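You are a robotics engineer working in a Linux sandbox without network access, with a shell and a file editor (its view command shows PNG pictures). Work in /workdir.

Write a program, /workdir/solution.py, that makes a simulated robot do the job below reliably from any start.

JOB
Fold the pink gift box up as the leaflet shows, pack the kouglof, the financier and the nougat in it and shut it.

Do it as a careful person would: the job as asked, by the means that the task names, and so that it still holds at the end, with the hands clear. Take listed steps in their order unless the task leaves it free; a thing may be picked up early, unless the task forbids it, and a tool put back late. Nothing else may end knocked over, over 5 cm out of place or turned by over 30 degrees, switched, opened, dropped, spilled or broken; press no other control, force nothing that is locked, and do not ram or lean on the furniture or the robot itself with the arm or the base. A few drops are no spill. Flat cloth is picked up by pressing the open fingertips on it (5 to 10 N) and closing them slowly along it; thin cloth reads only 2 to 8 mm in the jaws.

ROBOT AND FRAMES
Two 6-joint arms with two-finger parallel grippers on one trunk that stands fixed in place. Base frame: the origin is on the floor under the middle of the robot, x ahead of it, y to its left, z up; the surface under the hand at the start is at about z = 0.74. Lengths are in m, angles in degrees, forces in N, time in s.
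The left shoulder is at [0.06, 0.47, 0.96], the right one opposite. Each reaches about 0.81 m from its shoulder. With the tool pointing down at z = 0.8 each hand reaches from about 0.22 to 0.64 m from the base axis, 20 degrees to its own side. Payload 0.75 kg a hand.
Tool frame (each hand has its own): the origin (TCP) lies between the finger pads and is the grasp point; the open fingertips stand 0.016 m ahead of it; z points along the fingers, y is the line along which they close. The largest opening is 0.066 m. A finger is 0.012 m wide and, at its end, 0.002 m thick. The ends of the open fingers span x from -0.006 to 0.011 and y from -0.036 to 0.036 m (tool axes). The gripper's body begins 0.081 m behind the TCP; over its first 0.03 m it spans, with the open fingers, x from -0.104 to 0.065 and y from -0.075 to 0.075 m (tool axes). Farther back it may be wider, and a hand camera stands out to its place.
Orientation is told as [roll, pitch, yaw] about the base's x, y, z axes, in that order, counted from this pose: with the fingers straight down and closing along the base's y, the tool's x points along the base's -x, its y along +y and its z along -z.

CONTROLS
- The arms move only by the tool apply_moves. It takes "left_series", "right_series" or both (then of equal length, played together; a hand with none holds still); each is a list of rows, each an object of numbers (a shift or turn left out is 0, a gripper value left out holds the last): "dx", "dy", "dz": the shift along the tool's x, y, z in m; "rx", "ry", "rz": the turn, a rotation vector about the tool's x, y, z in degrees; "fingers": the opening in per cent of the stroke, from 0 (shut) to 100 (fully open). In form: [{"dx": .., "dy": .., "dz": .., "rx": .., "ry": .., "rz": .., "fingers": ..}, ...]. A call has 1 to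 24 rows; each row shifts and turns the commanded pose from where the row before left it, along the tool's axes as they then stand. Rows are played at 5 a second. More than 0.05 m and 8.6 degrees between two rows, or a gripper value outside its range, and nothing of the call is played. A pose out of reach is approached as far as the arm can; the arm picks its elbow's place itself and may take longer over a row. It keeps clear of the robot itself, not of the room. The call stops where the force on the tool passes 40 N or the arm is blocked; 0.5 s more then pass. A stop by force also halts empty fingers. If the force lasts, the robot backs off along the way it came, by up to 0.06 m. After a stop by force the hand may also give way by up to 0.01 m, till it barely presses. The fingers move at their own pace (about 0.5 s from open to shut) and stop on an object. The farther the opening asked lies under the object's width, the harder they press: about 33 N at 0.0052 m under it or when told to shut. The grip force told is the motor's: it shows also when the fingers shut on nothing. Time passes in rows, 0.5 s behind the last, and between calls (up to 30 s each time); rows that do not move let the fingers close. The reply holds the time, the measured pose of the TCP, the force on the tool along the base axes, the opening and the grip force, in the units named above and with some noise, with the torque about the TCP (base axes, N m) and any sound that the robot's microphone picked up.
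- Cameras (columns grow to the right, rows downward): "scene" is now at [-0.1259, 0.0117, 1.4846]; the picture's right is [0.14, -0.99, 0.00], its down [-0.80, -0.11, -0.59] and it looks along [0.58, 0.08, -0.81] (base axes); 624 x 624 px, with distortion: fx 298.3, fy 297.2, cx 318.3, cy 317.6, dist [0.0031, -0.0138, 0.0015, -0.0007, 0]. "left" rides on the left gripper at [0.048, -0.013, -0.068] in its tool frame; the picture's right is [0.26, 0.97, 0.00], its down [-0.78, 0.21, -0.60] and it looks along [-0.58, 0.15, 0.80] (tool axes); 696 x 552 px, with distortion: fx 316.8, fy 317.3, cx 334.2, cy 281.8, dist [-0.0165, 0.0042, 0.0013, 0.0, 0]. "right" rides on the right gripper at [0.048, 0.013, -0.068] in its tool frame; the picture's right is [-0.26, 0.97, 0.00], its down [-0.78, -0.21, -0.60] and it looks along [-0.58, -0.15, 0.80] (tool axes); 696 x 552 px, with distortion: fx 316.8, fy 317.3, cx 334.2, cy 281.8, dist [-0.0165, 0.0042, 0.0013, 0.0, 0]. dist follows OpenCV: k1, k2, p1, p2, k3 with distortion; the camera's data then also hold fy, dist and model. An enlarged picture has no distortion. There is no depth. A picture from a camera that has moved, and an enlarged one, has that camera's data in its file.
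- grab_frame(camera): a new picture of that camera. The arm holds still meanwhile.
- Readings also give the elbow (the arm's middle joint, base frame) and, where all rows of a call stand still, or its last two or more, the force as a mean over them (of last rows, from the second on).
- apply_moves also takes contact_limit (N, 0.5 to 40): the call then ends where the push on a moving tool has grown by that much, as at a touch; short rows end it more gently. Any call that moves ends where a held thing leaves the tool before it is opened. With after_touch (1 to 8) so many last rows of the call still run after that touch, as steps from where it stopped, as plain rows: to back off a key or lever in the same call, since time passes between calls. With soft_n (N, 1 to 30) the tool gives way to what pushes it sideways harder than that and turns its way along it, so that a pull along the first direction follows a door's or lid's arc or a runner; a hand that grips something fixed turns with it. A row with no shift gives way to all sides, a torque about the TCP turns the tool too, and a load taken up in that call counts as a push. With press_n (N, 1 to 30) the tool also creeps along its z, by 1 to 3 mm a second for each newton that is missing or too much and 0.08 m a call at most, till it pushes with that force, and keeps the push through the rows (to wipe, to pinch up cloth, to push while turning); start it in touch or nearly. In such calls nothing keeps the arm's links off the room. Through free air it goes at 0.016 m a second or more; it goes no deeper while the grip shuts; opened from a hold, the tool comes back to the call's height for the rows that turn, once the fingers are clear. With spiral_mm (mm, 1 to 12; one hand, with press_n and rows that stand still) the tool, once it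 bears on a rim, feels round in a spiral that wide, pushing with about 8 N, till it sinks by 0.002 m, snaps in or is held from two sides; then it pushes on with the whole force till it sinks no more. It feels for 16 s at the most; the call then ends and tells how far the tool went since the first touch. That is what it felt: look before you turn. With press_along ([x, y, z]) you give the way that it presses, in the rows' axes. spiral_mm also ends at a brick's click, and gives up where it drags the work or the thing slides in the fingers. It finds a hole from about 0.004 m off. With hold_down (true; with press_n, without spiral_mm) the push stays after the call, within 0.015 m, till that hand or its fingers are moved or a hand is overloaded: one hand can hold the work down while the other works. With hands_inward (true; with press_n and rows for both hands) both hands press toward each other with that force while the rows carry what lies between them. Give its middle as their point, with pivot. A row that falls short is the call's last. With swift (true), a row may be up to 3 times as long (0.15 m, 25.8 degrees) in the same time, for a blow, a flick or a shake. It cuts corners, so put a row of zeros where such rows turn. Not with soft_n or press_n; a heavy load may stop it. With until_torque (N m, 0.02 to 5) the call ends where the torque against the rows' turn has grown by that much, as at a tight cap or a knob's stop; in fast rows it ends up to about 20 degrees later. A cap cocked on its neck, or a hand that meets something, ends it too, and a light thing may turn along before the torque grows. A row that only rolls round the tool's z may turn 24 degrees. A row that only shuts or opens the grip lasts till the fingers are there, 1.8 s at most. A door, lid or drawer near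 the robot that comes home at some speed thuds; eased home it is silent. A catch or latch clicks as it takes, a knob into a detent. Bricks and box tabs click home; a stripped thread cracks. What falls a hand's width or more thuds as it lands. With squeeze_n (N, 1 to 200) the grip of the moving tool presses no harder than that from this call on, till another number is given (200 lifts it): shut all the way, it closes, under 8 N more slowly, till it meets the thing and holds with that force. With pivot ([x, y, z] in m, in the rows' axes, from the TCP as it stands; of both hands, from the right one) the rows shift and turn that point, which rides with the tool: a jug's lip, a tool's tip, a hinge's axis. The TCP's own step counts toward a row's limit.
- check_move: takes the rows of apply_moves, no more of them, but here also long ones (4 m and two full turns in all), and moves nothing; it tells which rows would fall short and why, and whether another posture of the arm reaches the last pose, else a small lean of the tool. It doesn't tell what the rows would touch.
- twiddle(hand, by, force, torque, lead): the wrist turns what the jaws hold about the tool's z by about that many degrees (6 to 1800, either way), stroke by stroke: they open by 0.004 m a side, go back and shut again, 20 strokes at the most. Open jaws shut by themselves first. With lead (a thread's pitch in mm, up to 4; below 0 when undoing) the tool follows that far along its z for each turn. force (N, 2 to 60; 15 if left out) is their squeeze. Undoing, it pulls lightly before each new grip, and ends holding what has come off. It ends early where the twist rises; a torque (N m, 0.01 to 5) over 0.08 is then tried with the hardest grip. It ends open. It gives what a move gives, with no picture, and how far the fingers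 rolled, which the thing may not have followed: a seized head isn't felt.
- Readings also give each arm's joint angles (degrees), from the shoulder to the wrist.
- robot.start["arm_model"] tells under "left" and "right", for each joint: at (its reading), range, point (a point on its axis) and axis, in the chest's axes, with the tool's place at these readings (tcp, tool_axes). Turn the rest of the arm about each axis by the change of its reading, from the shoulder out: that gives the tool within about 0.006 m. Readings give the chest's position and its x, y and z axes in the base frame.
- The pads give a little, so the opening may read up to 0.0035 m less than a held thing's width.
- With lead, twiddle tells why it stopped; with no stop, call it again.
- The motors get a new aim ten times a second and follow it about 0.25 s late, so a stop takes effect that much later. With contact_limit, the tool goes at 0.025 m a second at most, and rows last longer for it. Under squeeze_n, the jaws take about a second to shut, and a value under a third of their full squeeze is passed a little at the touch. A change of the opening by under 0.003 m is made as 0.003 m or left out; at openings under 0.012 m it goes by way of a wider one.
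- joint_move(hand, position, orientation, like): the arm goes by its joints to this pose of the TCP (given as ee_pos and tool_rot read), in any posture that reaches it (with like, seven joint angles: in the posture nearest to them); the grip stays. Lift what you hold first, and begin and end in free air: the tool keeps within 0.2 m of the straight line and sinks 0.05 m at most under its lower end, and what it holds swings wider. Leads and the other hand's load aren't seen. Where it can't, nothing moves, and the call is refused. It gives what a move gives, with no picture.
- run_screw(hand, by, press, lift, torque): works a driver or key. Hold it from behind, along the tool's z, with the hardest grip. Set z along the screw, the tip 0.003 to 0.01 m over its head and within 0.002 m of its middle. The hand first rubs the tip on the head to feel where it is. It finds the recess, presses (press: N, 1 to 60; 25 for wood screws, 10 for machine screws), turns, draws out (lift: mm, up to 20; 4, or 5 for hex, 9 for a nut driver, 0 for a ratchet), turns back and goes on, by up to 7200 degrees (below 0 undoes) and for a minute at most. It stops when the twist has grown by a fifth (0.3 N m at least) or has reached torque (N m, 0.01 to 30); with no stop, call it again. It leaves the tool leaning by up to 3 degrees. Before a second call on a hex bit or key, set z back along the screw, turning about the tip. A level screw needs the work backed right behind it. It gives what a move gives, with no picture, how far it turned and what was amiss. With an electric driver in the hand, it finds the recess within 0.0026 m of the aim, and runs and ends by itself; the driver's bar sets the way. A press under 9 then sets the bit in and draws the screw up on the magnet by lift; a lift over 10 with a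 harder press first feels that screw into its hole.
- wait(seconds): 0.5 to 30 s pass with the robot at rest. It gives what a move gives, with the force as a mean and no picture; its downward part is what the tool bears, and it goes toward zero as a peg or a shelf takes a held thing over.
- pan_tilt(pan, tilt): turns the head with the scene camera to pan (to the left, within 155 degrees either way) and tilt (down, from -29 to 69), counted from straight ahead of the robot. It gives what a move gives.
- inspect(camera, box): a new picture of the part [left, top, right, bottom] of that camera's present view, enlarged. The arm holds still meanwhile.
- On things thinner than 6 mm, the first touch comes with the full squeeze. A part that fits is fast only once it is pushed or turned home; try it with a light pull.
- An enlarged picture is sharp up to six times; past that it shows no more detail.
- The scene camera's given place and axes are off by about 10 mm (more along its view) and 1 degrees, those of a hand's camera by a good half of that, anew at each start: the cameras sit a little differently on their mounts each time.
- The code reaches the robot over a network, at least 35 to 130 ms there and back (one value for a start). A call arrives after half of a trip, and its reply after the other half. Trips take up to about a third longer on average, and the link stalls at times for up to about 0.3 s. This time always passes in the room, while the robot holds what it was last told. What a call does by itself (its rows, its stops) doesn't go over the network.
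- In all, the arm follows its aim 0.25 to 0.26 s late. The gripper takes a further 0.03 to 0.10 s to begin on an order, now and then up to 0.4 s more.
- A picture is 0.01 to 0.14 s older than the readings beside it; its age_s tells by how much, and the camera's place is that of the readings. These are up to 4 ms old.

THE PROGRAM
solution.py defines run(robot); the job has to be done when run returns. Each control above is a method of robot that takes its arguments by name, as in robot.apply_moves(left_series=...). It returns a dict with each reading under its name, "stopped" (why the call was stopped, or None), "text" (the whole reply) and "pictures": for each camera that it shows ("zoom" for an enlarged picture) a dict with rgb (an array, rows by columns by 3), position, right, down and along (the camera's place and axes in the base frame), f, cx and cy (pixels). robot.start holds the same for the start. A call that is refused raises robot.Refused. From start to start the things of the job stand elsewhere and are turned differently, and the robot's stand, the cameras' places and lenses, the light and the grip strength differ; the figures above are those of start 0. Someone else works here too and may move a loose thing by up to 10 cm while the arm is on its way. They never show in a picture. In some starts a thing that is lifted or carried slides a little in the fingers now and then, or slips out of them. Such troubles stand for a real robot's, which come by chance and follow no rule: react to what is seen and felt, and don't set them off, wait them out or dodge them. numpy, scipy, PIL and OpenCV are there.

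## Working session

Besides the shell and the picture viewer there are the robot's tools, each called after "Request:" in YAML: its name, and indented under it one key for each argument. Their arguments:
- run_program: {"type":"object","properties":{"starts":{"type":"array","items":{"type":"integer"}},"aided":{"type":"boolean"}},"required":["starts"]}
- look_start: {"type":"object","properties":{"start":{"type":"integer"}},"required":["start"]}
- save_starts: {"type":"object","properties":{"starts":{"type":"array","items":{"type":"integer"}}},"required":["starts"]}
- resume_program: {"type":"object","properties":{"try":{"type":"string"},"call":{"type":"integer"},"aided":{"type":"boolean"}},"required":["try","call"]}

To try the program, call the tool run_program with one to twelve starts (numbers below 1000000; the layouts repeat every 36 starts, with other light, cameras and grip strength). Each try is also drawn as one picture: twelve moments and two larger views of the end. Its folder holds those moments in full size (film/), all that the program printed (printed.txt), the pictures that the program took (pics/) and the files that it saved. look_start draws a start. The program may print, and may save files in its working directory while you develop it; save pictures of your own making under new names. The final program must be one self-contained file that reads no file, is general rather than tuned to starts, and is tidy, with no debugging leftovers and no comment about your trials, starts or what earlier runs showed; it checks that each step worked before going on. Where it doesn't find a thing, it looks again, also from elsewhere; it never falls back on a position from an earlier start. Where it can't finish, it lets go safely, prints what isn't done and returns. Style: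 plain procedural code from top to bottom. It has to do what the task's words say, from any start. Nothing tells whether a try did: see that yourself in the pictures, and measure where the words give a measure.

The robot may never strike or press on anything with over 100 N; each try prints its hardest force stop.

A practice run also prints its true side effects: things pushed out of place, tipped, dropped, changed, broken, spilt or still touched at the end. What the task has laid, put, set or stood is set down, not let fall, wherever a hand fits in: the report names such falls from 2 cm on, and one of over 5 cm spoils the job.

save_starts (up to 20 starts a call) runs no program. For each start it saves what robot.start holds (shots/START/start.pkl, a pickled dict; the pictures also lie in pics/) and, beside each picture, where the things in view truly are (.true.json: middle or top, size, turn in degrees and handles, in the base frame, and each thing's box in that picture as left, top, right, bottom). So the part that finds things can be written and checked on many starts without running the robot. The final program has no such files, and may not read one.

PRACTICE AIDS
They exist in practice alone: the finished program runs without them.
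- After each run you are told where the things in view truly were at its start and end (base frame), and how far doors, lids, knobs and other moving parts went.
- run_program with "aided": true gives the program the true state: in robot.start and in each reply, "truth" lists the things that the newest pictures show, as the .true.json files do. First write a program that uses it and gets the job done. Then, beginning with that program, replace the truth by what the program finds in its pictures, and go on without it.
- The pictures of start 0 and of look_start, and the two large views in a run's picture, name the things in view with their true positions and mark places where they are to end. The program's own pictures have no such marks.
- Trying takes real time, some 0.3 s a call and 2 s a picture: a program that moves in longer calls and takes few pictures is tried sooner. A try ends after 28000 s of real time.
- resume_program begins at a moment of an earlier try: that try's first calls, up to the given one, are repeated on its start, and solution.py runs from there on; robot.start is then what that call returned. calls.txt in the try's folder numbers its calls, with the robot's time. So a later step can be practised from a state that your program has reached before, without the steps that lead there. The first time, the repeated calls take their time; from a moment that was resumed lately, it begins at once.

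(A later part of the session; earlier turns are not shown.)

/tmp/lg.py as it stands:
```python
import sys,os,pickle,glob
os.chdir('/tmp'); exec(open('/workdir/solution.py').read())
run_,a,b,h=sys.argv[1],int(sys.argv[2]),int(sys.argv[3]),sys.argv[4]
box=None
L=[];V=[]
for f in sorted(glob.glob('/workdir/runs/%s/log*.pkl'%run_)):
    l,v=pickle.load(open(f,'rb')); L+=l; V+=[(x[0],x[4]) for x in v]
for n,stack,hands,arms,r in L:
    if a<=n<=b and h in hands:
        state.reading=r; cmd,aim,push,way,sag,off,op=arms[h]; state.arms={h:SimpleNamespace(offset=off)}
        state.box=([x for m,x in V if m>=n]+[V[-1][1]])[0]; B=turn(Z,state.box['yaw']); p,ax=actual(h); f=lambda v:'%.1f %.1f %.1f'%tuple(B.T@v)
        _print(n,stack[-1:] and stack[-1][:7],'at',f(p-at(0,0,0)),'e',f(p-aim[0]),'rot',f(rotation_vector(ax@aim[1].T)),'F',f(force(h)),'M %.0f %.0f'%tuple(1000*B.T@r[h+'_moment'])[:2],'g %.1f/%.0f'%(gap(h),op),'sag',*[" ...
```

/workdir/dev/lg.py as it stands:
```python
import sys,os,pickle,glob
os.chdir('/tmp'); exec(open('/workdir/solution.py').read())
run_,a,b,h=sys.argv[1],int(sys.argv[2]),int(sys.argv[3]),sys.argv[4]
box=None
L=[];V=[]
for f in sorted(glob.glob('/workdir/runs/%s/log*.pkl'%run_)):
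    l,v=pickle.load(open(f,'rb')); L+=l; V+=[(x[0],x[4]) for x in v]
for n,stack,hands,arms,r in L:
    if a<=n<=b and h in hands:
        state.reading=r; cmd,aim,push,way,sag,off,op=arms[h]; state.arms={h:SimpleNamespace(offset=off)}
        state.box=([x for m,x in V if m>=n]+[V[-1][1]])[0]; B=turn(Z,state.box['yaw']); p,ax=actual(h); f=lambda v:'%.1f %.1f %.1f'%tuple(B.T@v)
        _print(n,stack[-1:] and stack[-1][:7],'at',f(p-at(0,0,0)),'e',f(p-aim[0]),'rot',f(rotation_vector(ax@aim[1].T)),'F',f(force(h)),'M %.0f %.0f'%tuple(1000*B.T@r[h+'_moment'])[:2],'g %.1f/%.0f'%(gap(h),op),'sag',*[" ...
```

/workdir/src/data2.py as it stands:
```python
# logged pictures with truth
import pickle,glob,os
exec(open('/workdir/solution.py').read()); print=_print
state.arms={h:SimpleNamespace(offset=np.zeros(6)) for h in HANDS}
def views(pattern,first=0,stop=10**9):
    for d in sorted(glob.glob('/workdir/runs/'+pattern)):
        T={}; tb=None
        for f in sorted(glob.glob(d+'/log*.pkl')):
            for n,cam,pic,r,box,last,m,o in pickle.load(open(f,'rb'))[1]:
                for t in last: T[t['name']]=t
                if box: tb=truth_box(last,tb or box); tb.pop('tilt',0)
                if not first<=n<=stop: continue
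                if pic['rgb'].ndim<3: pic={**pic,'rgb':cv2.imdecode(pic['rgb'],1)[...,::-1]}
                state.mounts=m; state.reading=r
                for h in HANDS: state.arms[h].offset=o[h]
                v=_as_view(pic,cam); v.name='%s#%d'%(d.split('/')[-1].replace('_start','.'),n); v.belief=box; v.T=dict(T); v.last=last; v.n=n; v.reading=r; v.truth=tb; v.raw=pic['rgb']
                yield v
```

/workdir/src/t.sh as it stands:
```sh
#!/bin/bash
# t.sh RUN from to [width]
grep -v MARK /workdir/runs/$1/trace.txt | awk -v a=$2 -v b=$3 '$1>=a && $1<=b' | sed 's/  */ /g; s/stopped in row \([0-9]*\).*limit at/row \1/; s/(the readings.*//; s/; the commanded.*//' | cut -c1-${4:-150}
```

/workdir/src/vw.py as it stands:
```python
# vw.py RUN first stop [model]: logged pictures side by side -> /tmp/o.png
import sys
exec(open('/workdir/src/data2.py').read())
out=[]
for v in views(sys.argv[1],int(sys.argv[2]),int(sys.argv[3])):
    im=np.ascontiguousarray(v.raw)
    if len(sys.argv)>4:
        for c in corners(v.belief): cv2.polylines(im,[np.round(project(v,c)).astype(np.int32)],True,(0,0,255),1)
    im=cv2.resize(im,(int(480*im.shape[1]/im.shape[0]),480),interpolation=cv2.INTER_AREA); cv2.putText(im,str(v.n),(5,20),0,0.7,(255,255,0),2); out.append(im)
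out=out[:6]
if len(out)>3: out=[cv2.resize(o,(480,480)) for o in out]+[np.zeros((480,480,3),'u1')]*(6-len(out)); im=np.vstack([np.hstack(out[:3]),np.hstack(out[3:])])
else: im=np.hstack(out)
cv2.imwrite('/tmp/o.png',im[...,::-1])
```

```bash
cd /workdir/src; python3 /tmp/lg.py 105_start54 292 300 right | cut -c1-120; python3 /tmp/lg.py 105_start54 292 300 left | cut -c1-120;  python3 /tmp/lg.py 105_start54 405 436 left | cut -c1-120; python3 /tmp/lg.py 105_start54 465 469 left | cut -c1-120; ./t.sh 105_start54 478 520; python3 /tmp/lg.py 105_start54 495 502 left | cut -c1-120; grep -n "STOP" /workdir/runs/105_start46/trace.txt | cut -c1-200
```

```text
296 slide at 158.3 -8.7 2.6 e 6.9 -0.5 0.9 rot -0.8 -0.9 -0.0 F 5.9 -3.9 17.7 M -259 28 g 0.0/0 sag 0.0 0.0 0.0 0.0 0.0 
298 slide at 161.0 -28.7 2.2 e 6.2 -1.3 0.5 rot -0.5 -1.2 0.3 F 7.1 -3.5 18.2 M -154 71 g 0.0/0 sag 0.0 0.0 0.0 0.0 0.0 
300 slide at 142.9 -66.4 1.3 e 12.1 6.0 -0.5 rot -0.7 -1.3 0.2 F -1.7 0.4 0.3 M 0 50 g 0.0/0 sag 0.0 0.0 0.0 0.0 0.0 0.0
292 slide at -30.8 -5.8 10.9 e -0.8 -0.8 -0.5 rot -0.1 0.3 0.1 F -0.2 0.8 1.3 M -25 66 g 0.0/0 sag 0.0 0.0 0.0 0.0 0.0 0
293 slide at -30.7 -5.2 5.2 e -0.7 -0.2 1.8 rot 0.0 0.1 -0.0 F -3.3 -3.0 17.6 M -39 280 g 0.0/0 sag 0.0 0.0 0.0 0.0 0.0 
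294 slide at -30.9 -5.1 5.2 e -0.9 -0.1 1.8 rot 0.1 -0.0 -0.0 F -0.9 -1.1 28.0 M -13 313 g 0.0/0 sag 0.0 0.0 0.0 0.0 0.0
296 slide at -29.7 -6.6 5.2 e 1.7 -3.9 1.8 rot -0.1 -0.1 -0.5 F 1.3 -1.8 21.2 M -30 56 g 0.0/0 sag 0.0 0.0 0.0 0.0 0.0 0
298 slide at -27.4 -0.8 5.6 e 3.7 -1.6 2.2 rot 0.0 -0.2 -0.3 F 1.1 -0.4 21.1 M 94 116 g 0.0/0 sag 0.0 0.0 0.0 0.0 0.0 0.
300 slide at -28.1 30.6 5.7 e 0.7 -0.9 2.4 rot 0.5 -0.2 3.0 F -0.5 2.9 3.0 M 80 20 g 0.0/0 sag 0.0 0.0 0.0 0.0 0.0 0.0
406 tip_up at -95.5 -81.5 102.3 e -0.5 -0.5 -1.2 rot -0.2 0.2 0.1 F -0.1 1.0 1.2 M -60 23 g 65.6/66 sag 0.0 0.0 0.0 0.0 
408 tip_up at -94.8 -82.4 12.5 e 0.2 -1.5 -1.0 rot -0.4 0.1 0.2 F 0.2 1.0 0.7 M -41 -34 g 65.6/66 sag 0.0 0.0 0.0 0.0 0.
409 tip_up at -94.8 -83.1 5.8 e 0.2 -2.1 -0.2 rot -0.1 0.1 -0.2 F 0.2 1.4 23.1 M -761 80 g 64.9/66 sag 0.0 0.0 0.0 0.0 0
410 tip_up at -94.8 -83.0 5.8 e 0.2 -2.0 -0.2 rot -0.0 0.1 -0.2 F -1.0 1.7 28.0 M -973 148 g 65.3/66 sag 0.0 0.0 0.0 0.0
411 tip_up at -94.8 -82.8 5.4 e 0.2 -1.9 -0.3 rot -0.5 0.0 -0.3 F -1.7 -0.6 22.7 M -726 165 g 65.6/66 sag 0.0 0.0 0.0 0.
412 tip_up at -94.8 -82.6 5.3 e 0.2 -1.7 -0.1 rot -0.1 0.0 -0.3 F -1.6 -2.4 25.6 M -792 175 g 65.6/66 sag 0.0 0.0 0.0 0.
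413 tip_up at -95.2 -82.6 5.0 e -0.2 -1.7 -0.1 rot -0.1 0.1 0.3 F 0.5 -0.8 22.7 M -637 151 g 65.6/66 sag 0.0 0.0 0.0 0.0
414 tip_up at -94.8 -82.0 5.1 e 0.2 -1.2 0.4 rot -0.0 -0.0 -0.2 F -0.9 -0.8 3.0 M 153 112 g 65.6/66 sag 0.0 0.0 0.0 0.0 
415 withdra at -94.8 -82.0 5.1 e -0.0 0.0 0.0 rot -0.0 -0.0 0.1 F -0.1 -0.1 2.4 M 93 103 g 65.6/66 sag 0.0 0.0 0.0 0.0 0
416 withdra at -113.7 -85.1 87.9 e 0.4 -0.9 0.6 rot 0.0 0.2 -0.1 F -0.3 -0.7 -1.9 M 54 -4 g 65.6/66 sag 0.0 0.0 0.0 0.0 
418 withdra at -147.7 -167.9 246.8 e -0.4 -1.3 1.8 rot 0.5 0.1 -0.1 F -0.5 -0.3 -0.7 M 38 -19 g 65.6/66 sag 0.0 0.0 0.0 
421 tip_up at -95.1 -81.9 102.2 e -0.1 -0.9 -1.3 rot -0.3 -0.1 -0.1 F -1.1 -0.6 1.2 M -98 10 g 65.6/66 sag 0.0 0.0 0.0 0
423 tip_up at -95.1 -82.9 12.5 e -0.1 -2.0 -1.0 rot -0.2 0.2 0.2 F 0.1 0.8 1.1 M -35 -22 g 65.6/66 sag 0.0 0.0 0.0 0.0 0
424 tip_up at -93.4 -80.4 13.2 e 1.6 0.4 -0.4 rot -0.3 -0.4 -0.3 F 0.5 -1.9 1.5 M -15 48 g 65.6/66 sag 0.1 -0.0 0.2 -0.2
425 tip_up at -94.7 -79.1 5.9 e 0.3 1.8 -0.1 rot 0.2 -0.1 0.2 F 0.3 4.2 22.7 M -758 134 g 64.9/66 sag 0.1 -0.0 0.2 -0.2 
426 tip_up at -94.7 -79.1 5.9 e 0.3 1.8 -0.1 rot 0.2 -0.1 0.1 F 0.3 4.3 22.2 M -739 77 g 64.9/66 sag 0.1 -0.0 0.2 -0.2 -
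427 tip_up at -94.7 -78.9 5.6 e 0.2 1.9 0.0 rot 0.1 -0.1 0.2 F 1.0 2.0 19.4 M -511 119 g 64.9/66 sag 0.1 -0.0 0.2 -0.2 -
428 tip_up at -94.8 -78.6 5.4 e 0.1 2.2 1.0 rot 0.0 -0.2 0.1 F -1.0 -0.4 23.1 M -666 174 g 65.3/66 sag 0.1 -0.0 0.2 -0.2
429 tip_up at -94.8 -78.6 5.1 e 0.1 2.2 1.1 rot 0.2 -0.2 0.1 F 0.2 0.5 19.9 M -572 78 g 65.3/66 sag 0.1 -0.0 0.2 -0.2 -0
430 tip_up at -94.8 -78.5 4.9 e 0.1 2.2 1.9 rot 0.5 -0.1 0.1 F 0.3 -0.3 22.2 M -660 123 g 65.3/66 sag 0.1 -0.0 0.2 -0.2 
431 tip_up at -95.1 -78.4 4.9 e -0.2 2.3 2.4 rot 0.5 -0.1 -0.3 F -0.1 -5.7 24.3 M 820 65 g 65.3/66 sag 0.1 -0.0 0.2 -0.2
432 tip_up at -95.0 -78.0 5.1 e -0.1 0.2 1.3 rot 0.1 0.0 -0.4 F -1.1 -5.6 25.0 M 808 135 g 63.6/49 sag 0.1 -0.0 0.2 -0.2
433 tip_up at -95.1 -77.8 8.5 e -0.2 -0.9 1.3 rot 0.1 -0.1 -0.4 F -0.1 -8.6 26.6 M 896 89 g 63.2/47 sag 0.1 -0.0 0.2 -0.
434 tip_up at -95.2 -77.1 10.5 e -0.3 -0.5 0.9 rot 0.3 -0.0 -0.5 F -0.6 -8.3 25.6 M 962 111 g 63.2/47 sag 0.1 -0.0 0.2 -
467 fold_fr at 44.7 -86.7 85.0 e -0.3 -0.9 -0.9 rot -0.1 0.2 -0.5 F -0.1 1.2 1.1 M -16 16 g 65.6/66 sag 0.0 0.0 0.0 0.0 
468 fold_fr at 44.7 -86.3 14.2 e -0.3 -0.6 -1.6 rot -0.3 0.2 0.1 F -0.8 -0.6 0.8 M -6 -13 g 65.6/66 sag 0.0 0.0 0.0 0.0 
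469 fold_fr at 45.8 -82.8 11.2 e 0.8 -11.1 0.3 rot -1.5 -0.7 -0.8 F 1.1 1.5 0.3 M -48 16 g 65.6/66 sag 0.0 0.0 0.0 0.0 0
 478 look (385 237 -109) | q 0.95 
 493 pressed r[135 7 2 e 0 2 2 F -2 0 23 g0]
 494 fold_front
 504 peak (394 233 -112) front 146 lfe -22 rfe -22 l[35 5 36 e -0 3 2 F -0 -7 11 g40] r[135 10 2 e 1 4 2 F -2 0 24 g0]
 507 look (394 233 -112) front 87 lfe -9 rfe -9 | q 0.86 
 507 == 4 work_at((365, 140, -93))
 507 == 5 raise_strip("right")
 507 carry [365. 230. -93.]
 514 look (393 231 -112) | q 0.93 
 520 grip l[-40 -51 32 e 0 2 0 F -1 -1 -0 g2]
496 fold_fr at 33.6 -87.1 84.3 e -1.4 -1.4 -1.6 rot -0.1 0.4 -0.2 F -0.5 -0.1 0.4 M 9 35 g 65.6/66 sag 0.0 0.0 0.0 0.0 0
497 fold_fr at 34.2 -87.7 14.5 e -0.8 -1.9 -1.4 rot -0.3 0.2 -0.2 F -0.1 -0.3 1.3 M -47 -16 g 65.6/66 sag 0.0 0.0 0.0 0.
498 fold_fr at 34.8 -85.8 16.1 e -0.2 -0.0 0.3 rot -0.1 0.0 0.1 F -0.7 0.3 -2.4 M 32 -63 g 65.6/66 sag -0.0 0.1 0.1 -0.3
499 fold_fr at 36.9 -78.6 11.4 e 1.9 -6.8 0.5 rot -0.8 -0.7 -0.6 F -4.8 -13.8 12.1 M -393 100 g 66.0/66 sag -0.0 0.1 0.1
500 fold_fr at 34.4 -16.5 49.8 e -0.6 -16.9 13.6 rot -7.1 -0.2 0.7 F 1.2 -4.5 3.4 M -193 -55 g 40.5/40 sag -0.0 0.1 0.1 
501 fold_fr at 34.7 1.9 39.3 e -0.3 1.5 3.1 rot 0.3 -0.0 0.3 F -2.6 -6.4 15.2 M -376 -43 g 39.8/40 sag -0.0 0.1 0.1 -0.3
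502 fold_fr at 34.8 3.3 38.3 e -0.2 1.8 3.8 rot 0.4 -0.1 0.5 F -3.6 -12.5 19.6 M -449 17 g 40.1/40 sag -0.0 0.1 0.1 -0.3
19: 157     STOP stopped in row 1 (right hand): the force on the tool passed its limit at 40 N (the readings are from after the stop); the commanded pose is now the measured one
33: 230     STOP stopped in row 13 (right hand): the force on the tool passed its limit at 40 N (the readings are from after the stop) (hand on the other arm); the commanded pos
178: 814     STOP stopped in row 8 (left hand): the held thing left the tool; the commanded pose is now the measured one
```

```bash
cd /workdir/src; ./t.sh 105_start55 335 470 150; echo ...;  ./t.sh 105_start55 590 700 150; echo ...; ./t.sh 105_start55 770 975 150
```

```text
 339 pressed r[136 6 3 e 1 1 2 F -3 1 25 g0]
 340 fold_front
 350 peak (397 249 -106) front 150 lfe -33 rfe -33 l[46 4 35 e 1 2 2 F -1 -9 11 g41] r[134 7 3 e 1 1 2 F -3 -1 26 g0]
 353 look (397 249 -106) front 89 lfe -16 rfe -16 | q 0.85 
 353 == 4 work_at((365, 140, -93))
 353 == 5 raise_strip("right")
 353 carry [345. 260. -93.]
 360 look (396 247 -106) | q 0.93 
 366 grip l[-40 -52 31 e -0 -0 -1 F 1 -1 3 g2]
 381 pressed l[-31 -37 4 e -0 -1 0 F -3 -1 30 g0]
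 382 fold_ear right front
 391 peak (346 265 -90) front 80 rfe 142 l[-33 -32 4 e -2 1 0 F -2 0 26 g0] r[80 -23 26 e -1 5 2 F 3 -0 1 g0]
 394 look (346 265 -90) rfe 84 | q 0.87 
 394 fold_ear right back
 394 plan r (-5,0,46,45) | q2 -3
 397 PRINT While folding the right back ear: the right arm does not reach [438. 140. 751.].
 397 withdraw
 406 look (344 266 -90) | q 0.89 
 414 pressed l[-31 -37 4 e -1 -1 0 F -0 2 23 g0]
 415 fold_ear right back
 415 plan r (-5,0,46,225) | q2 -4
 417 PRINT While folding the right back ear: the right arm does not reach [436. 141. 752.].
 417 withdraw
 426 look (341 267 -90) | q 0.88 
 426 carry [365. 260. -98.]
 427 look (341 267 -90) | q 0.89 
 433 grip l[-39 -55 33 e 2 2 1 F -0 0 1 g2]
 445 pressed l[-30 -37 4 e -0 -1 0 F -2 -1 27 g0]
 446 fold_ear right back
 446 plan r (-5,0,46,270) | q2 4
 456 peak (356 267 -96) rbe 141 l[-30 -34 4 e -0 -1 1 F -1 -1 26 g0] r[77 26 28 e -4 -4 1 F 4 -3 1 g0]
 459 look (356 267 -96) rbe 84 | q 0.92 
 459 raise_side right
 467 peak (356 267 -96) ro 74 rt 11 ri 64 l[-30 -34 4 e -0 -1 1 F -0 -1 26 g0] r[86 -11 98 e -5 1 9 F 5 0 2 g46]
 470 look (356 267 -96) ro 35 rt 1 ri 38 | q 0.88 
 470 == 6 work_at((330, 110, -81))
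 470 == 7 lock_side("right")
 470 carry [320. 150. -81.]
...
 591 look (324 150 -95) lbe 88 | q 0.89 
 591 raise_side left
 599 peak (324 149 -95) lo 67 lt 11 li 81 l[-87 -6 90 e 3 1 2 F -2 -0 3 g45] r[28 -2 5 e 1 -3 3 F 2 -2 24 g0]
 602 look (324 149 -95) lo 35 lt 1 li 47 | q 0.93 
 602 == 10 lock_side("left")
 623 pressed r[49 -4 4 e -1 1 2 F 1 0 22 g0]
 624 crease_top left
 637 peak (323 146 -93) lid -25 lfe 89 lo 88 lt 98 li 36 l[-102 -6 61 e 3 1 -1 F -2 1 25 g0] r[48 -4 4 e -1 1 2 F 0 -0 22 g0]
 639 look (323 146 -93) back 88 lt 57 li 41 | q 0.90 lt 47!57 li 52!41
 639 roll_over left
 641 STOP row 11 52 N 
 641 PRINT While locking the left wall: a move was stopped: row 11 52 N 
 641 withdraw
 650 look (324 147 -93) lo 51 | q 0.96 lt 69!57 li 32!41
 651 look (324 147 -93) | q 0.96 lt 69!57
 664 pressed r[50 -5 4 e 0 0 3 F -1 0 20 g0]
 665 crease_top left
 676 STOP row 2 41 N 
 676 PRINT While locking the left wall: a move was stopped: row 2 41 N 
 676 withdraw
 685 look (324 146 -93) lfe 92 li 35 | q 0.96 lt 69!58 li 27!35
 686 look (324 146 -93) | q 0.96 lt 68!58
 699 pressed r[50 -5 4 e 0 0 3 F -5 2 20 g0]
 700 crease_top left
...
 778 peak (323 143 -94) lid -18 rw 71 l[-20 -8 5 e -0 0 1 F 1 1 21 g0] r[103 60 121 e 3 4 1 F 7 -1 -0 g8]
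 780 look (323 143 -94) rw 38 | q 0.84 
 780 pinch_wing right
 788 peak (334 153 -85) rw 106 l[-28 -2 5 e -8 6 1 F -3 1 23 g0] r[80 94 111 e 15 25 -4 F 11 -1 2 g4]
 790 look (334 153 -85) rw 60 | q 0.91 rw 96!60
 790 == 13 work_at((315, 50, -42), (3, 1.5, 1.5), 35, np.inf)
 790 == 14 pack_cakes()
 797 cake financier q 0.95 [ 398. -113.] 54 ([0.398, -0.114, 0.753], 53.0, 0)
 798 cake kouglof q 0.80 [ 462. -161.] 0 ([0.461, -0.163, 0.755], 53.0, 0)
 799 cake nougat q 0.97 [335. -66.] 54 ([0.334, -0.066, 0.754], 53.0, 0)
 799 carry [325. 100. -32.]
 800 look (332 153 -85) | q 0.94 
 806 grip l[-40 -52 32 e -0 0 0 F 2 1 -0 g2]
 811 pack financier
 821 grip r[175 -152 8 e 0 -2 -2 F 1 -0 4 g27]
 823 peak (325 100 -32) r[175 -152 8 e 0 -2 -2 F -0 -0 3 g27]
 831 pack kouglof
 840 grip r[258 -159 10 e 1 1 -1 F -2 -5 1 g45]
 842 peak (325 100 -32) r[258 -159 10 e 2 1 -1 F -2 -5 2 g45]
 851 pack nougat
 861 grip r[89 -139 10 e -2 0 -1 F 0 0 0 g31]
 863 peak (325 100 -32) r[89 -139 10 e -2 0 -1 F 1 -1 3 g31]
 878 cake financier q 1.09 [281. 133.] 57 ([0.282, 0.134, 0.752], -123.0, 0)
 879 cake kouglof q 0.83 [331. 112.] 0 ([0.331, 0.113, 0.754], -159.0, 0)
 880 cake nougat q 1.07 [374. 85.] 45 ([0.374, 0.085, 0.753], -43.0, 0)
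 880 == 15 work_at((335, 110, -85))
 880 == 16 shut_box()
 880 carry [335. 150. -85.]
 881 look (325 100 -32) | q 0.94 
 888 grip l[-39 -51 34 e 1 1 2 F -2 1 1 g2]
 907 pressed r[100 -16 62 e 0 -1 -1 F -2 1 18 g0]
 908 look (333 152 -84 tilt 3) lid -21 rt 95 ri 84 | q 0.85 rw 47!60
 908 bend_flap left
 914 STOP stopped in row 1 (left hand): the held thing left the tool
 915 STOP stopped in row 2 (left hand): the held thing left the tool
 916 STOP stopped in row 15 (left hand): the held thing left the tool
 919 peak (344 149 -88) lid -33 flap 88 l[15 113 144 e 5 3 9 F 3 2 8 g8] r[99 -16 61 e -0 -1 -1 F -3 1 10 g0]
 921 look (344 149 -88) lid -24 flap 49 | q 0.92 rw 48!60
 938 pressed r[101 -17 64 e 1 -2 -2 F -1 -0 16 g0]
 939 shut_lid
 957 PRINT While tucking the flap in: the box is not in sight.
 957 withdraw
 964 look (294 138 -83) lid -2 | q 0.60 E [33.6 5.1 0.5] lid 71!-2
 969 PRINT NOT DONE stage 16 the box is not in sight
 969 withdraw
```

```bash
cd /workdir/src; sed -n 137,375p e_fold.py
```

```text
def fold_ear(hand, wall):
    """Poke an ear round into the box with the shut fingertips."""
    name, out, front = hand + " " + wall + " ear", -HANDS[hand], 1 if wall == "front" else -1
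    start = state.box[name]

    def behind(angle, how, clear=0, newtons=0):
        axes, shift = placements({**state.box, name: angle})[name]
        azimuth, swerve, tilt, camera = how
        azimuth = front * (swerve * angle / 140 - azimuth)
        return key(shift + axes @ vec(out * 141, -front * 70, -4 - clear),
                   stance(azimuth if out > 0 else 180 - azimuth, tilt, camera), 0, axes[:, 2] * newtons)

    how = easiest(hand, lambda *how: [behind(start, how, 17)] + [behind(angle, how) for angle in (50, 100, 140)],
                  (25, 10, -5), (25, 50, 0), (38, 30, 46, 20), range(0, 360, 45), ignore=[name])
    arrive(hand, behind(start, how, 17), 60, 0)
    move(hand, *[behind(a, how, 0, np.interp(a, (0, 140), (1, 3))) for a in steps(start, 140, 8)], step=6)
    rest(9)
    move(hand, *[behind(a, how) for a in steps(140, 85, 12)], behind(80, how, 8))
    move(hand, backed(here(hand), 60))
    state.box[name] = 85
    look({wall: (55, 100), name: (-30, 115)})


def side_frame(hand, plan, spins=(0,)):
    """The frame across a side wall's crease in which the hand has most room for plan(frame)."""
    def frame(camera, lean, spin):
        return crease_frame(hand + " outer", -4 - lean / 3, camera, -lean * np.sign(camera), spin)

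    strip = [hand + part for part in (" outer", " top", " inner", " front ear", " back ear")]
    return frame(*easiest(hand, lambda *how: plan(frame(*how)), (90, -90), (8, 0, 16, 24, -8), spins, ignore=strip))


def raise_side(hand):
    """Hook the side strip's end with the outer finger and bend the strip up."""
    edge = chain_point((65, 0), (55.8, state.box[hand + " inner"]))[0]

    def plan(w):
        return [w((edge + 9, 4), 66, OPEN, 1), w((edge + 7, 0), 66, OPEN, 1), w((edge - 9, 0), 66, OPEN, 1, (-2, 0))] + [
            w(polar(radius, angle), 66 - angle / 6, np.interp(angle, (35, 80), (OPEN, 45)), 1, polar(3, max(angle, 50) + 90))
            for radius, angle in ((104, 8), (95, 20), (85, 35), (76, 50), (72, 65), (72, 80), (72, 91))]

    w = side_frame(hand, plan)
    keys = plan(w)
    arrive(hand, keys[0], 0, 60)
    move(hand, *keys[1:], step=6)
    rest(5)
    move(hand, w(polar(72, 70), 53, 45, 1), w(polar(80, 42), 55, 45, 1), step=10)
    move(hand, backed(here(hand), 70))
    state.box.update({hand + " outer": 38, hand + " top": 1, hand + " inner": 38})
    look({hand + " outer": (0, 60), hand + " inner": (0, 70)})


def square_back(hand):
    """Pinch an ear and use it as a lever to stand the sagging back wall upright."""
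    name, out, start = hand + " back ear", -HANDS[hand], state.box["back"]

    def spot(angle, ear):
        axes, shift = placements({**state.box, "back": angle, name: ear})[name]
        return shift + axes @ vec(out * 134, 78, CARD / 2), axes

    def plan(slant, sign):
        def pinched(angle, opening, newtons=0, ear=97):
            point, axes = spot(angle, ear)
            return key(point, tool_axes(axes @ vec(out * sin(slant), cos(slant), 0), sign * axes[:, 2]), opening,
                       newtons * unit(spot(angle + 1, ear)[0] - point))

        # The ear is turned well in first, so that its corner comes down on the floor and not on the side wall.
        return [backed(pinched(start, 30, 0, 90), 55), pinched(start, 30, 0, 90), pinched(start, 0),
                *[pinched(94, 0, 12)] * 2, pinched(88, 0), pinched(88, 24, 0, 92)]

    keys = plan(*easiest(hand, plan, (20, 10, 30, 0, 45), (1, -1), ignore=[name]))
    arrive(hand, keys[0], 0, 20)
    move(hand, keys[1], step=15)
    grip(hand, 15)
    move(hand, *keys[2:5], step=3, angle=4)
    rest(8)
    move(hand, *keys[5:], keys[6], backed(keys[6], 70), step=15, squeeze_n=200)
    state.box["back"] = 87
    look({"back": (70, 95), hand + " outer": (0, 60)})


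def crease_top(hand):
    """Stand a side wall up, and fold its narrow top down with the ends of the shut fingers."""
    outer, top = state.box[hand + " outer"], state.box[hand + " top"]

    def plan(w):
        def behind(angle, newtons):
            return w(polar(np.interp(angle, (outer, 92), (63, 68.5)), angle) - polar(6.25, 136), 46, 0, 0, polar(newtons, angle + 90))

        def pressed(angle, wall, elevation, newtons, heading):
            ridge = chain_point((58.1, wall), (6.9, max(top, angle)))
            return w(ridge + polar(1.6, elevation), elevation, 0, 0, polar(newtons, heading))

        return [behind(outer - 12, 0), *[behind(angle, 3) for angle in np.linspace(outer, 92, 4)],
                *[pressed(*how) for how in ((0, 90, 46, 10, 220), (15, 90, 46, 22, 222), (35, 90, 55, 25, 232),
                                            (55, 90, 68, 24, 252), (70, 88, 80, 24, 268), (92, 87, 92, 27, 270))]]

    w = side_frame(hand, plan, (90, -90, 60, -60))
    keys = plan(w)
    arrive(hand, keys[0], 50, 0)
    move(hand, *keys[1:5], step=6)
    settle(hand, 1.2, along(1, 0, 0))
    move(hand, *[k for k in keys[5:-1] for _ in range(2)], step=3, angle=3)
    settle(hand, 1.5, Z)
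    move(hand, keys[-1], keys[-1], step=3, angle=3)
    insist(hand, 4)
    rest(6)
    move(hand, w((-3, 63), 90, 0), w((10, 100), 80, 0), step=10)
    state.box.update({hand + " outer": 53, hand + " top": 53})
    look({hand + " outer": (20, 85), hand + " top": (0, 80)})


def roll_over(hand):
    """Roll a side wall's inner half over the ears, squeeze it until its tab is over the slot, and stroke it down."""
    def plan(w):
        def rolled(angle, reach, elevation):
            tip = vec(-6, 59) + polar(reach, angle) + polar(1.5, angle - 90)
            return w(tip, elevation, (1 - tip[0]) / sin(elevation), -1, polar(3, angle + 90) - (4, 0))

        rolling = [w((62, 30), 42, OPEN, 1), *[w(polar(48, a), 42, OPEN, 1, polar(2.5, a + 90)) for a in (48, 68)],
                   w((1, 46), 46, 60, 1, (-4, 0)),
                   *[rolled(*how) for how in ((180, 28, 55), (200, 28, 60), (220, 30, 68), (235, 34, 79), (245, 42, 88))]]
        return (rolling if state.box[hand + " outer"] < 80 else [w((-3.5, 70), 90, 36)]) + [w((1.5, 11), 90, 28, 1, (-2, 0))]

    w = side_frame(hand, plan)
    keys = plan(w)
    arrive(hand, keys[0], 50, 0)
    move(hand, *keys[1:], step=5, angle=4)
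    move(hand, *[w((1.5, 11), 90, opening, 1, (0, 1)) for opening in (20, 14, 10) for _ in range(3)],
         *[w((-3.5, 11), 90, 0)] * 4, squeeze_n=20)
    move(hand, *[w((-3.5, 11), 90, 0)] * 4, *[w((-3.5, 7), 90, 0, 0, (0, -12))] * 7, step=1.5, squeeze_n=5)
    move(hand, w((-3.5, 7), 90, 14), w((-3.5, 7), 90, 26), w((-3.5, 80), 90, 26), w((10, 110), 80, 26), squeeze_n=200)
    parts = [hand + part for part in (" outer", " top", " inner")]
    state.box.update(zip(parts, (90, 80, 99)))
    look({parts[0]: (40, 92)}, dict(zip(parts, (52, 46, 68))))


def click_home(hand):
    """Press on a side wall's top until its tab is in the slot."""
    def plan(w):
        return [w((-6, 72), 86, 0), w((-6, 62), 86, 0), *[w((-6, 58), 86, 0, 0, (0, -n)) for n in (8, 16, 22, 22)]]

    w = side_frame(hand, plan, (90, -90, 60, -60))
    keys = plan(w)
    arrive(hand, keys[0], 30, 0)
    move(hand, *keys[1:], step=3)
    move(hand, keys[1], w((0, 100), 80, 0), step=12)
    state.box.update({hand + " top": 86, hand + " inner": 93})
    look({hand + " outer": (40, 92)})


def wing_frame(hand, slant, sign):
    """A function that gives waypoints at a wing's crease, for a hand that slants from that crease by `slant`.

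    It takes the front fingertip's place (outward, forward), the angle by which the jaws are turned
    forward about the crease, and the opening.
    """
    out = -HANDS[hand]
    axes, shift = placements(state.box)["lid"]
    origin, outward, upward, ahead = shift + axes @ vec(out * 97.3, 168, CARD / 2), out * axes[:, 0], axes[:, 1], axes[:, 2]

    def waypoint(place, angle, opening, push=(0, 0)):
        along_jaws, across = outward * cos(angle) + ahead * sin(angle), ahead * cos(angle) - outward * sin(angle)
        return key(origin + outward * place[0] + ahead * place[1] - across * opening / 2,
                   tool_axes(along_jaws * sin(slant) + upward * cos(slant), sign * across), opening,
                   outward * push[0] + ahead * push[1])

    return waypoint


def bend_wing(hand):
    """Take a wing of the lid loosely between the fingers and turn it forward, as far as the arm reaches."""
    start = state.box[hand + " wing"]

    def plan(top, *how):
        w = wing_frame(hand, *how)

        def straddled(angle, opening):
            return w(polar(16, angle) + polar(opening / 2, angle + 90), angle, opening)

        return [straddled(start, 44), *[straddled(angle, 8) for angle in (start, *steps(start, top, 12))],
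                straddled(0.7 * top, 8), straddled(0.57 * top, 30)]

    how = easiest(hand, plan, (92, 80), (45, 35, 60), (1, -1), ignore=[hand + " wing"])
    keys = plan(*how)
    arrive(hand, keys[0], 60, 0)
    move(hand, *keys[1:-2], step=8)
    rest(2)
    move(hand, *keys[-2:], backed(keys[-1], 60))
    state.box[hand + " wing"] = 0.6 * (how[0] - 17)
    look({hand + " wing": (0, 80)})


def pinch_wing(hand):
    """Roll a bent wing over onto the lid and pinch it there, so that it stays folded."""
    start = state.box[hand + " wing"]

    def plan(*how):
        w = wing_frame(hand, *how)

        def rolled(angle, reach):
            tip = polar(reach, angle) + polar(1.5, angle - 90) + (4, 0)
            return w(tip, 0, tip[1] + 2.5, polar(3, angle + 90) * (1, 0))

        return [w((58, 10), 0, 14), w((38, 12), 0, 14.5), rolled(start, 33),
                *[rolled(angle, 35) for angle in steps(start, 160, 15)], w((-32, 1), 0, 2)]

    keys = plan(*easiest(hand, plan, (60, 50, 70, 40), (1, -1), ignore=[hand + " wing", "lid"]))
    arrive(hand, keys[0], 40, 0)
    move(hand, *keys[1:6], step=6)
    move(hand, *keys[6:], step=6, squeeze_n=12)
    rest(8)
    move(hand, *[key(*k.pose, k.opening) for k in keys[-2:-8:-1]], backed(keys[-7], 70), squeeze_n=200)
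    state.box[hand + " wing"] = 100
    look({hand + " wing": (0, 125)})


def bend_flap(hand):
    """Take the lid's flap loosely between the fingers and turn it forward."""
    lid, start = state.box["back"] + state.box["lid"], state.box["flap"]

    def plan(offset, camera, side):
        w = crease_frame("back", offset, camera, side)

        def straddled(leaning, angle, opening):
            return w(vec(0, 57.8) + chain_point((99.7, leaning), (16, angle)), leaning + angle, opening)

        return [straddled(lid, start, 44), straddled(lid, start, 8),
                *[straddled(np.interp(angle, (start, 75), (lid, 42)), angle, 8) for angle in steps(start, 108, 12)],
                straddled(55, 72, 8), straddled(62, 58, 30)]

    keys = plan(*easiest(hand, plan, (10, -20, -50), (180, 0), (0, 15, -15), ignore=LID_PARTS))
    arrive(hand, keys[0], 60, 0)
    move(hand, *keys[1:6], step=8)
    move(hand, *keys[6:-2], step=8)
    rest(2)
    move(hand, *keys[-2:], backed(keys[-1], 60))
    state.box.update(lid=-25, flap=47)
    look({"lid": (-50, 10), "flap": (0, 80)})
```

```bash
cd /workdir/src; ./t.sh 105_start55 735 791 150; python3 /tmp/lg.py 105_start55 772 790 right | cut -c1-100; python3 /tmp/lg.py 105_start55 636 642 left | cut -c1-100; python3 vw.py 105_start55 779 791 m
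```

```text
 735 look (324 147 -94) lt 89 li 90 | q 0.87 
 735 == 11 fold_wing("left")
 735 bend_wing left
 741 peak (324 147 -94) lid -22 lw 81 l[-101 61 118 e -4 0 -2 F -3 -2 0 g8] r[51 -5 4 e -0 -0 3 F -0 0 23 g0]
 743 look (324 147 -94) lw 44 | q 0.90 
 743 pinch_wing left
 751 peak (324 147 -94) lw 172 l[-69 76 114 e -3 3 -1 F -5 -3 2 g6] r[51 -5 4 e 0 -0 3 F -0 -1 22 g0]
 753 look (324 147 -94) lw 103 | q 0.89 
 753 == 12 fold_wing("right")
 768 pressed l[-19 -8 5 e 0 0 1 F 2 0 22 g0]
 769 bend_wing right
 778 peak (323 143 -94) lid -18 rw 71 l[-20 -8 5 e -0 0 1 F 1 1 21 g0] r[103 60 121 e 3 4 1 F 7 -1 -0 g8]
 780 look (323 143 -94) rw 38 | q 0.84 
 780 pinch_wing right
 788 peak (334 153 -85) rw 106 l[-28 -2 5 e -8 6 1 F -3 1 23 g0] r[80 94 111 e 15 25 -4 F 11 -1 2 g4]
 790 look (334 153 -85) rw 60 | q 0.91 rw 96!60
 790 == 13 work_at((315, 50, -42), (3, 1.5, 1.5), 35, np.inf)
 790 == 14 pack_cakes()
772 bend_wi at 114.1 69.1 113.1 e 0.8 -1.9 -1.7 rot -0.1 -0.5 0.0 F 3.4 -2.6 1.0 M 52 -26 g 43.5/44 
773 bend_wi at 112.2 72.6 114.9 e -1.1 1.6 0.0 rot 0.2 0.3 0.0 F 0.9 -2.0 0.4 M -16 -51 g 43.5/44 sa
774 bend_wi at 114.6 70.8 112.7 e 1.3 -0.2 -2.1 rot -0.2 -0.1 -0.1 F -4.1 4.2 -1.0 M 20 1 g 43.5/44 
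775 bend_wi at 114.5 70.4 114.8 e 1.2 -0.6 0.0 rot -0.2 -0.2 -0.2 F 0.8 -1.3 -1.7 M 52 -26 g 43.5/44
776 bend_wi at 104.7 60.2 120.7 e 4.6 4.1 0.7 rot 0.1 -0.2 -0.6 F 7.2 -1.7 -0.5 M -53 36 g 7.6/8 sag
779 bend_wi at 137.9 45.7 170.4 e -0.3 0.4 1.9 rot 0.5 0.0 -0.1 F -4.4 2.2 -1.3 M 39 13 g 29.7/30 sa
782 pinch_w at 195.0 70.9 129.1 e 2.1 0.8 -0.3 rot -0.1 -0.3 0.1 F -0.9 0.6 1.8 M -36 -63 g 13.6/14 
783 pinch_w at 156.2 64.7 115.0 e 0.9 -1.4 -1.4 rot -0.2 -0.3 0.2 F 2.5 -2.3 0.4 M 39 13 g 13.6/14 s
784 pinch_w at 154.9 66.2 115.2 e -0.4 0.1 -1.1 rot -0.1 -0.1 0.1 F 1.6 -2.4 1.6 M -30 -2 g 13.6/14 
785 pinch_w at 109.6 54.9 120.6 e -0.9 0.8 0.5 rot -0.4 0.2 -0.4 F 4.6 -1.4 1.2 M -11 9 g 37.3/36 sa
786 pinch_w at 81.0 91.9 110.5 e 15.7 22.9 -4.9 rot 0.1 -0.8 -2.6 F 13.3 -1.1 1.9 M -2 30 g 3.9/2 sa
789 pinch_w at 166.3 61.8 141.7 e -1.7 1.4 -1.4 rot 0.0 0.0 -0.0 F -2.9 2.9 -2.1 M -46 -53 g 36.8/38
638 crease_ at -113.4 -5.8 103.2 e 5.0 0.9 0.9 rot 0.5 -0.4 -0.2 F 2.2 3.0 -1.1 M 60 3 g 0.0/0 sag -
641 roll_ov at -150.6 -153.7 105.0 e 35.0 -140.1 15.2 rot -37.3 17.3 19.6 F -6.5 0.3 11.6 M -366 322
642 withdra at -150.6 -153.8 105.0 e -0.0 -0.1 -0.0 rot 0.1 0.1 0.0 F -5.4 -2.0 11.6 M -356 323 g 66
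```

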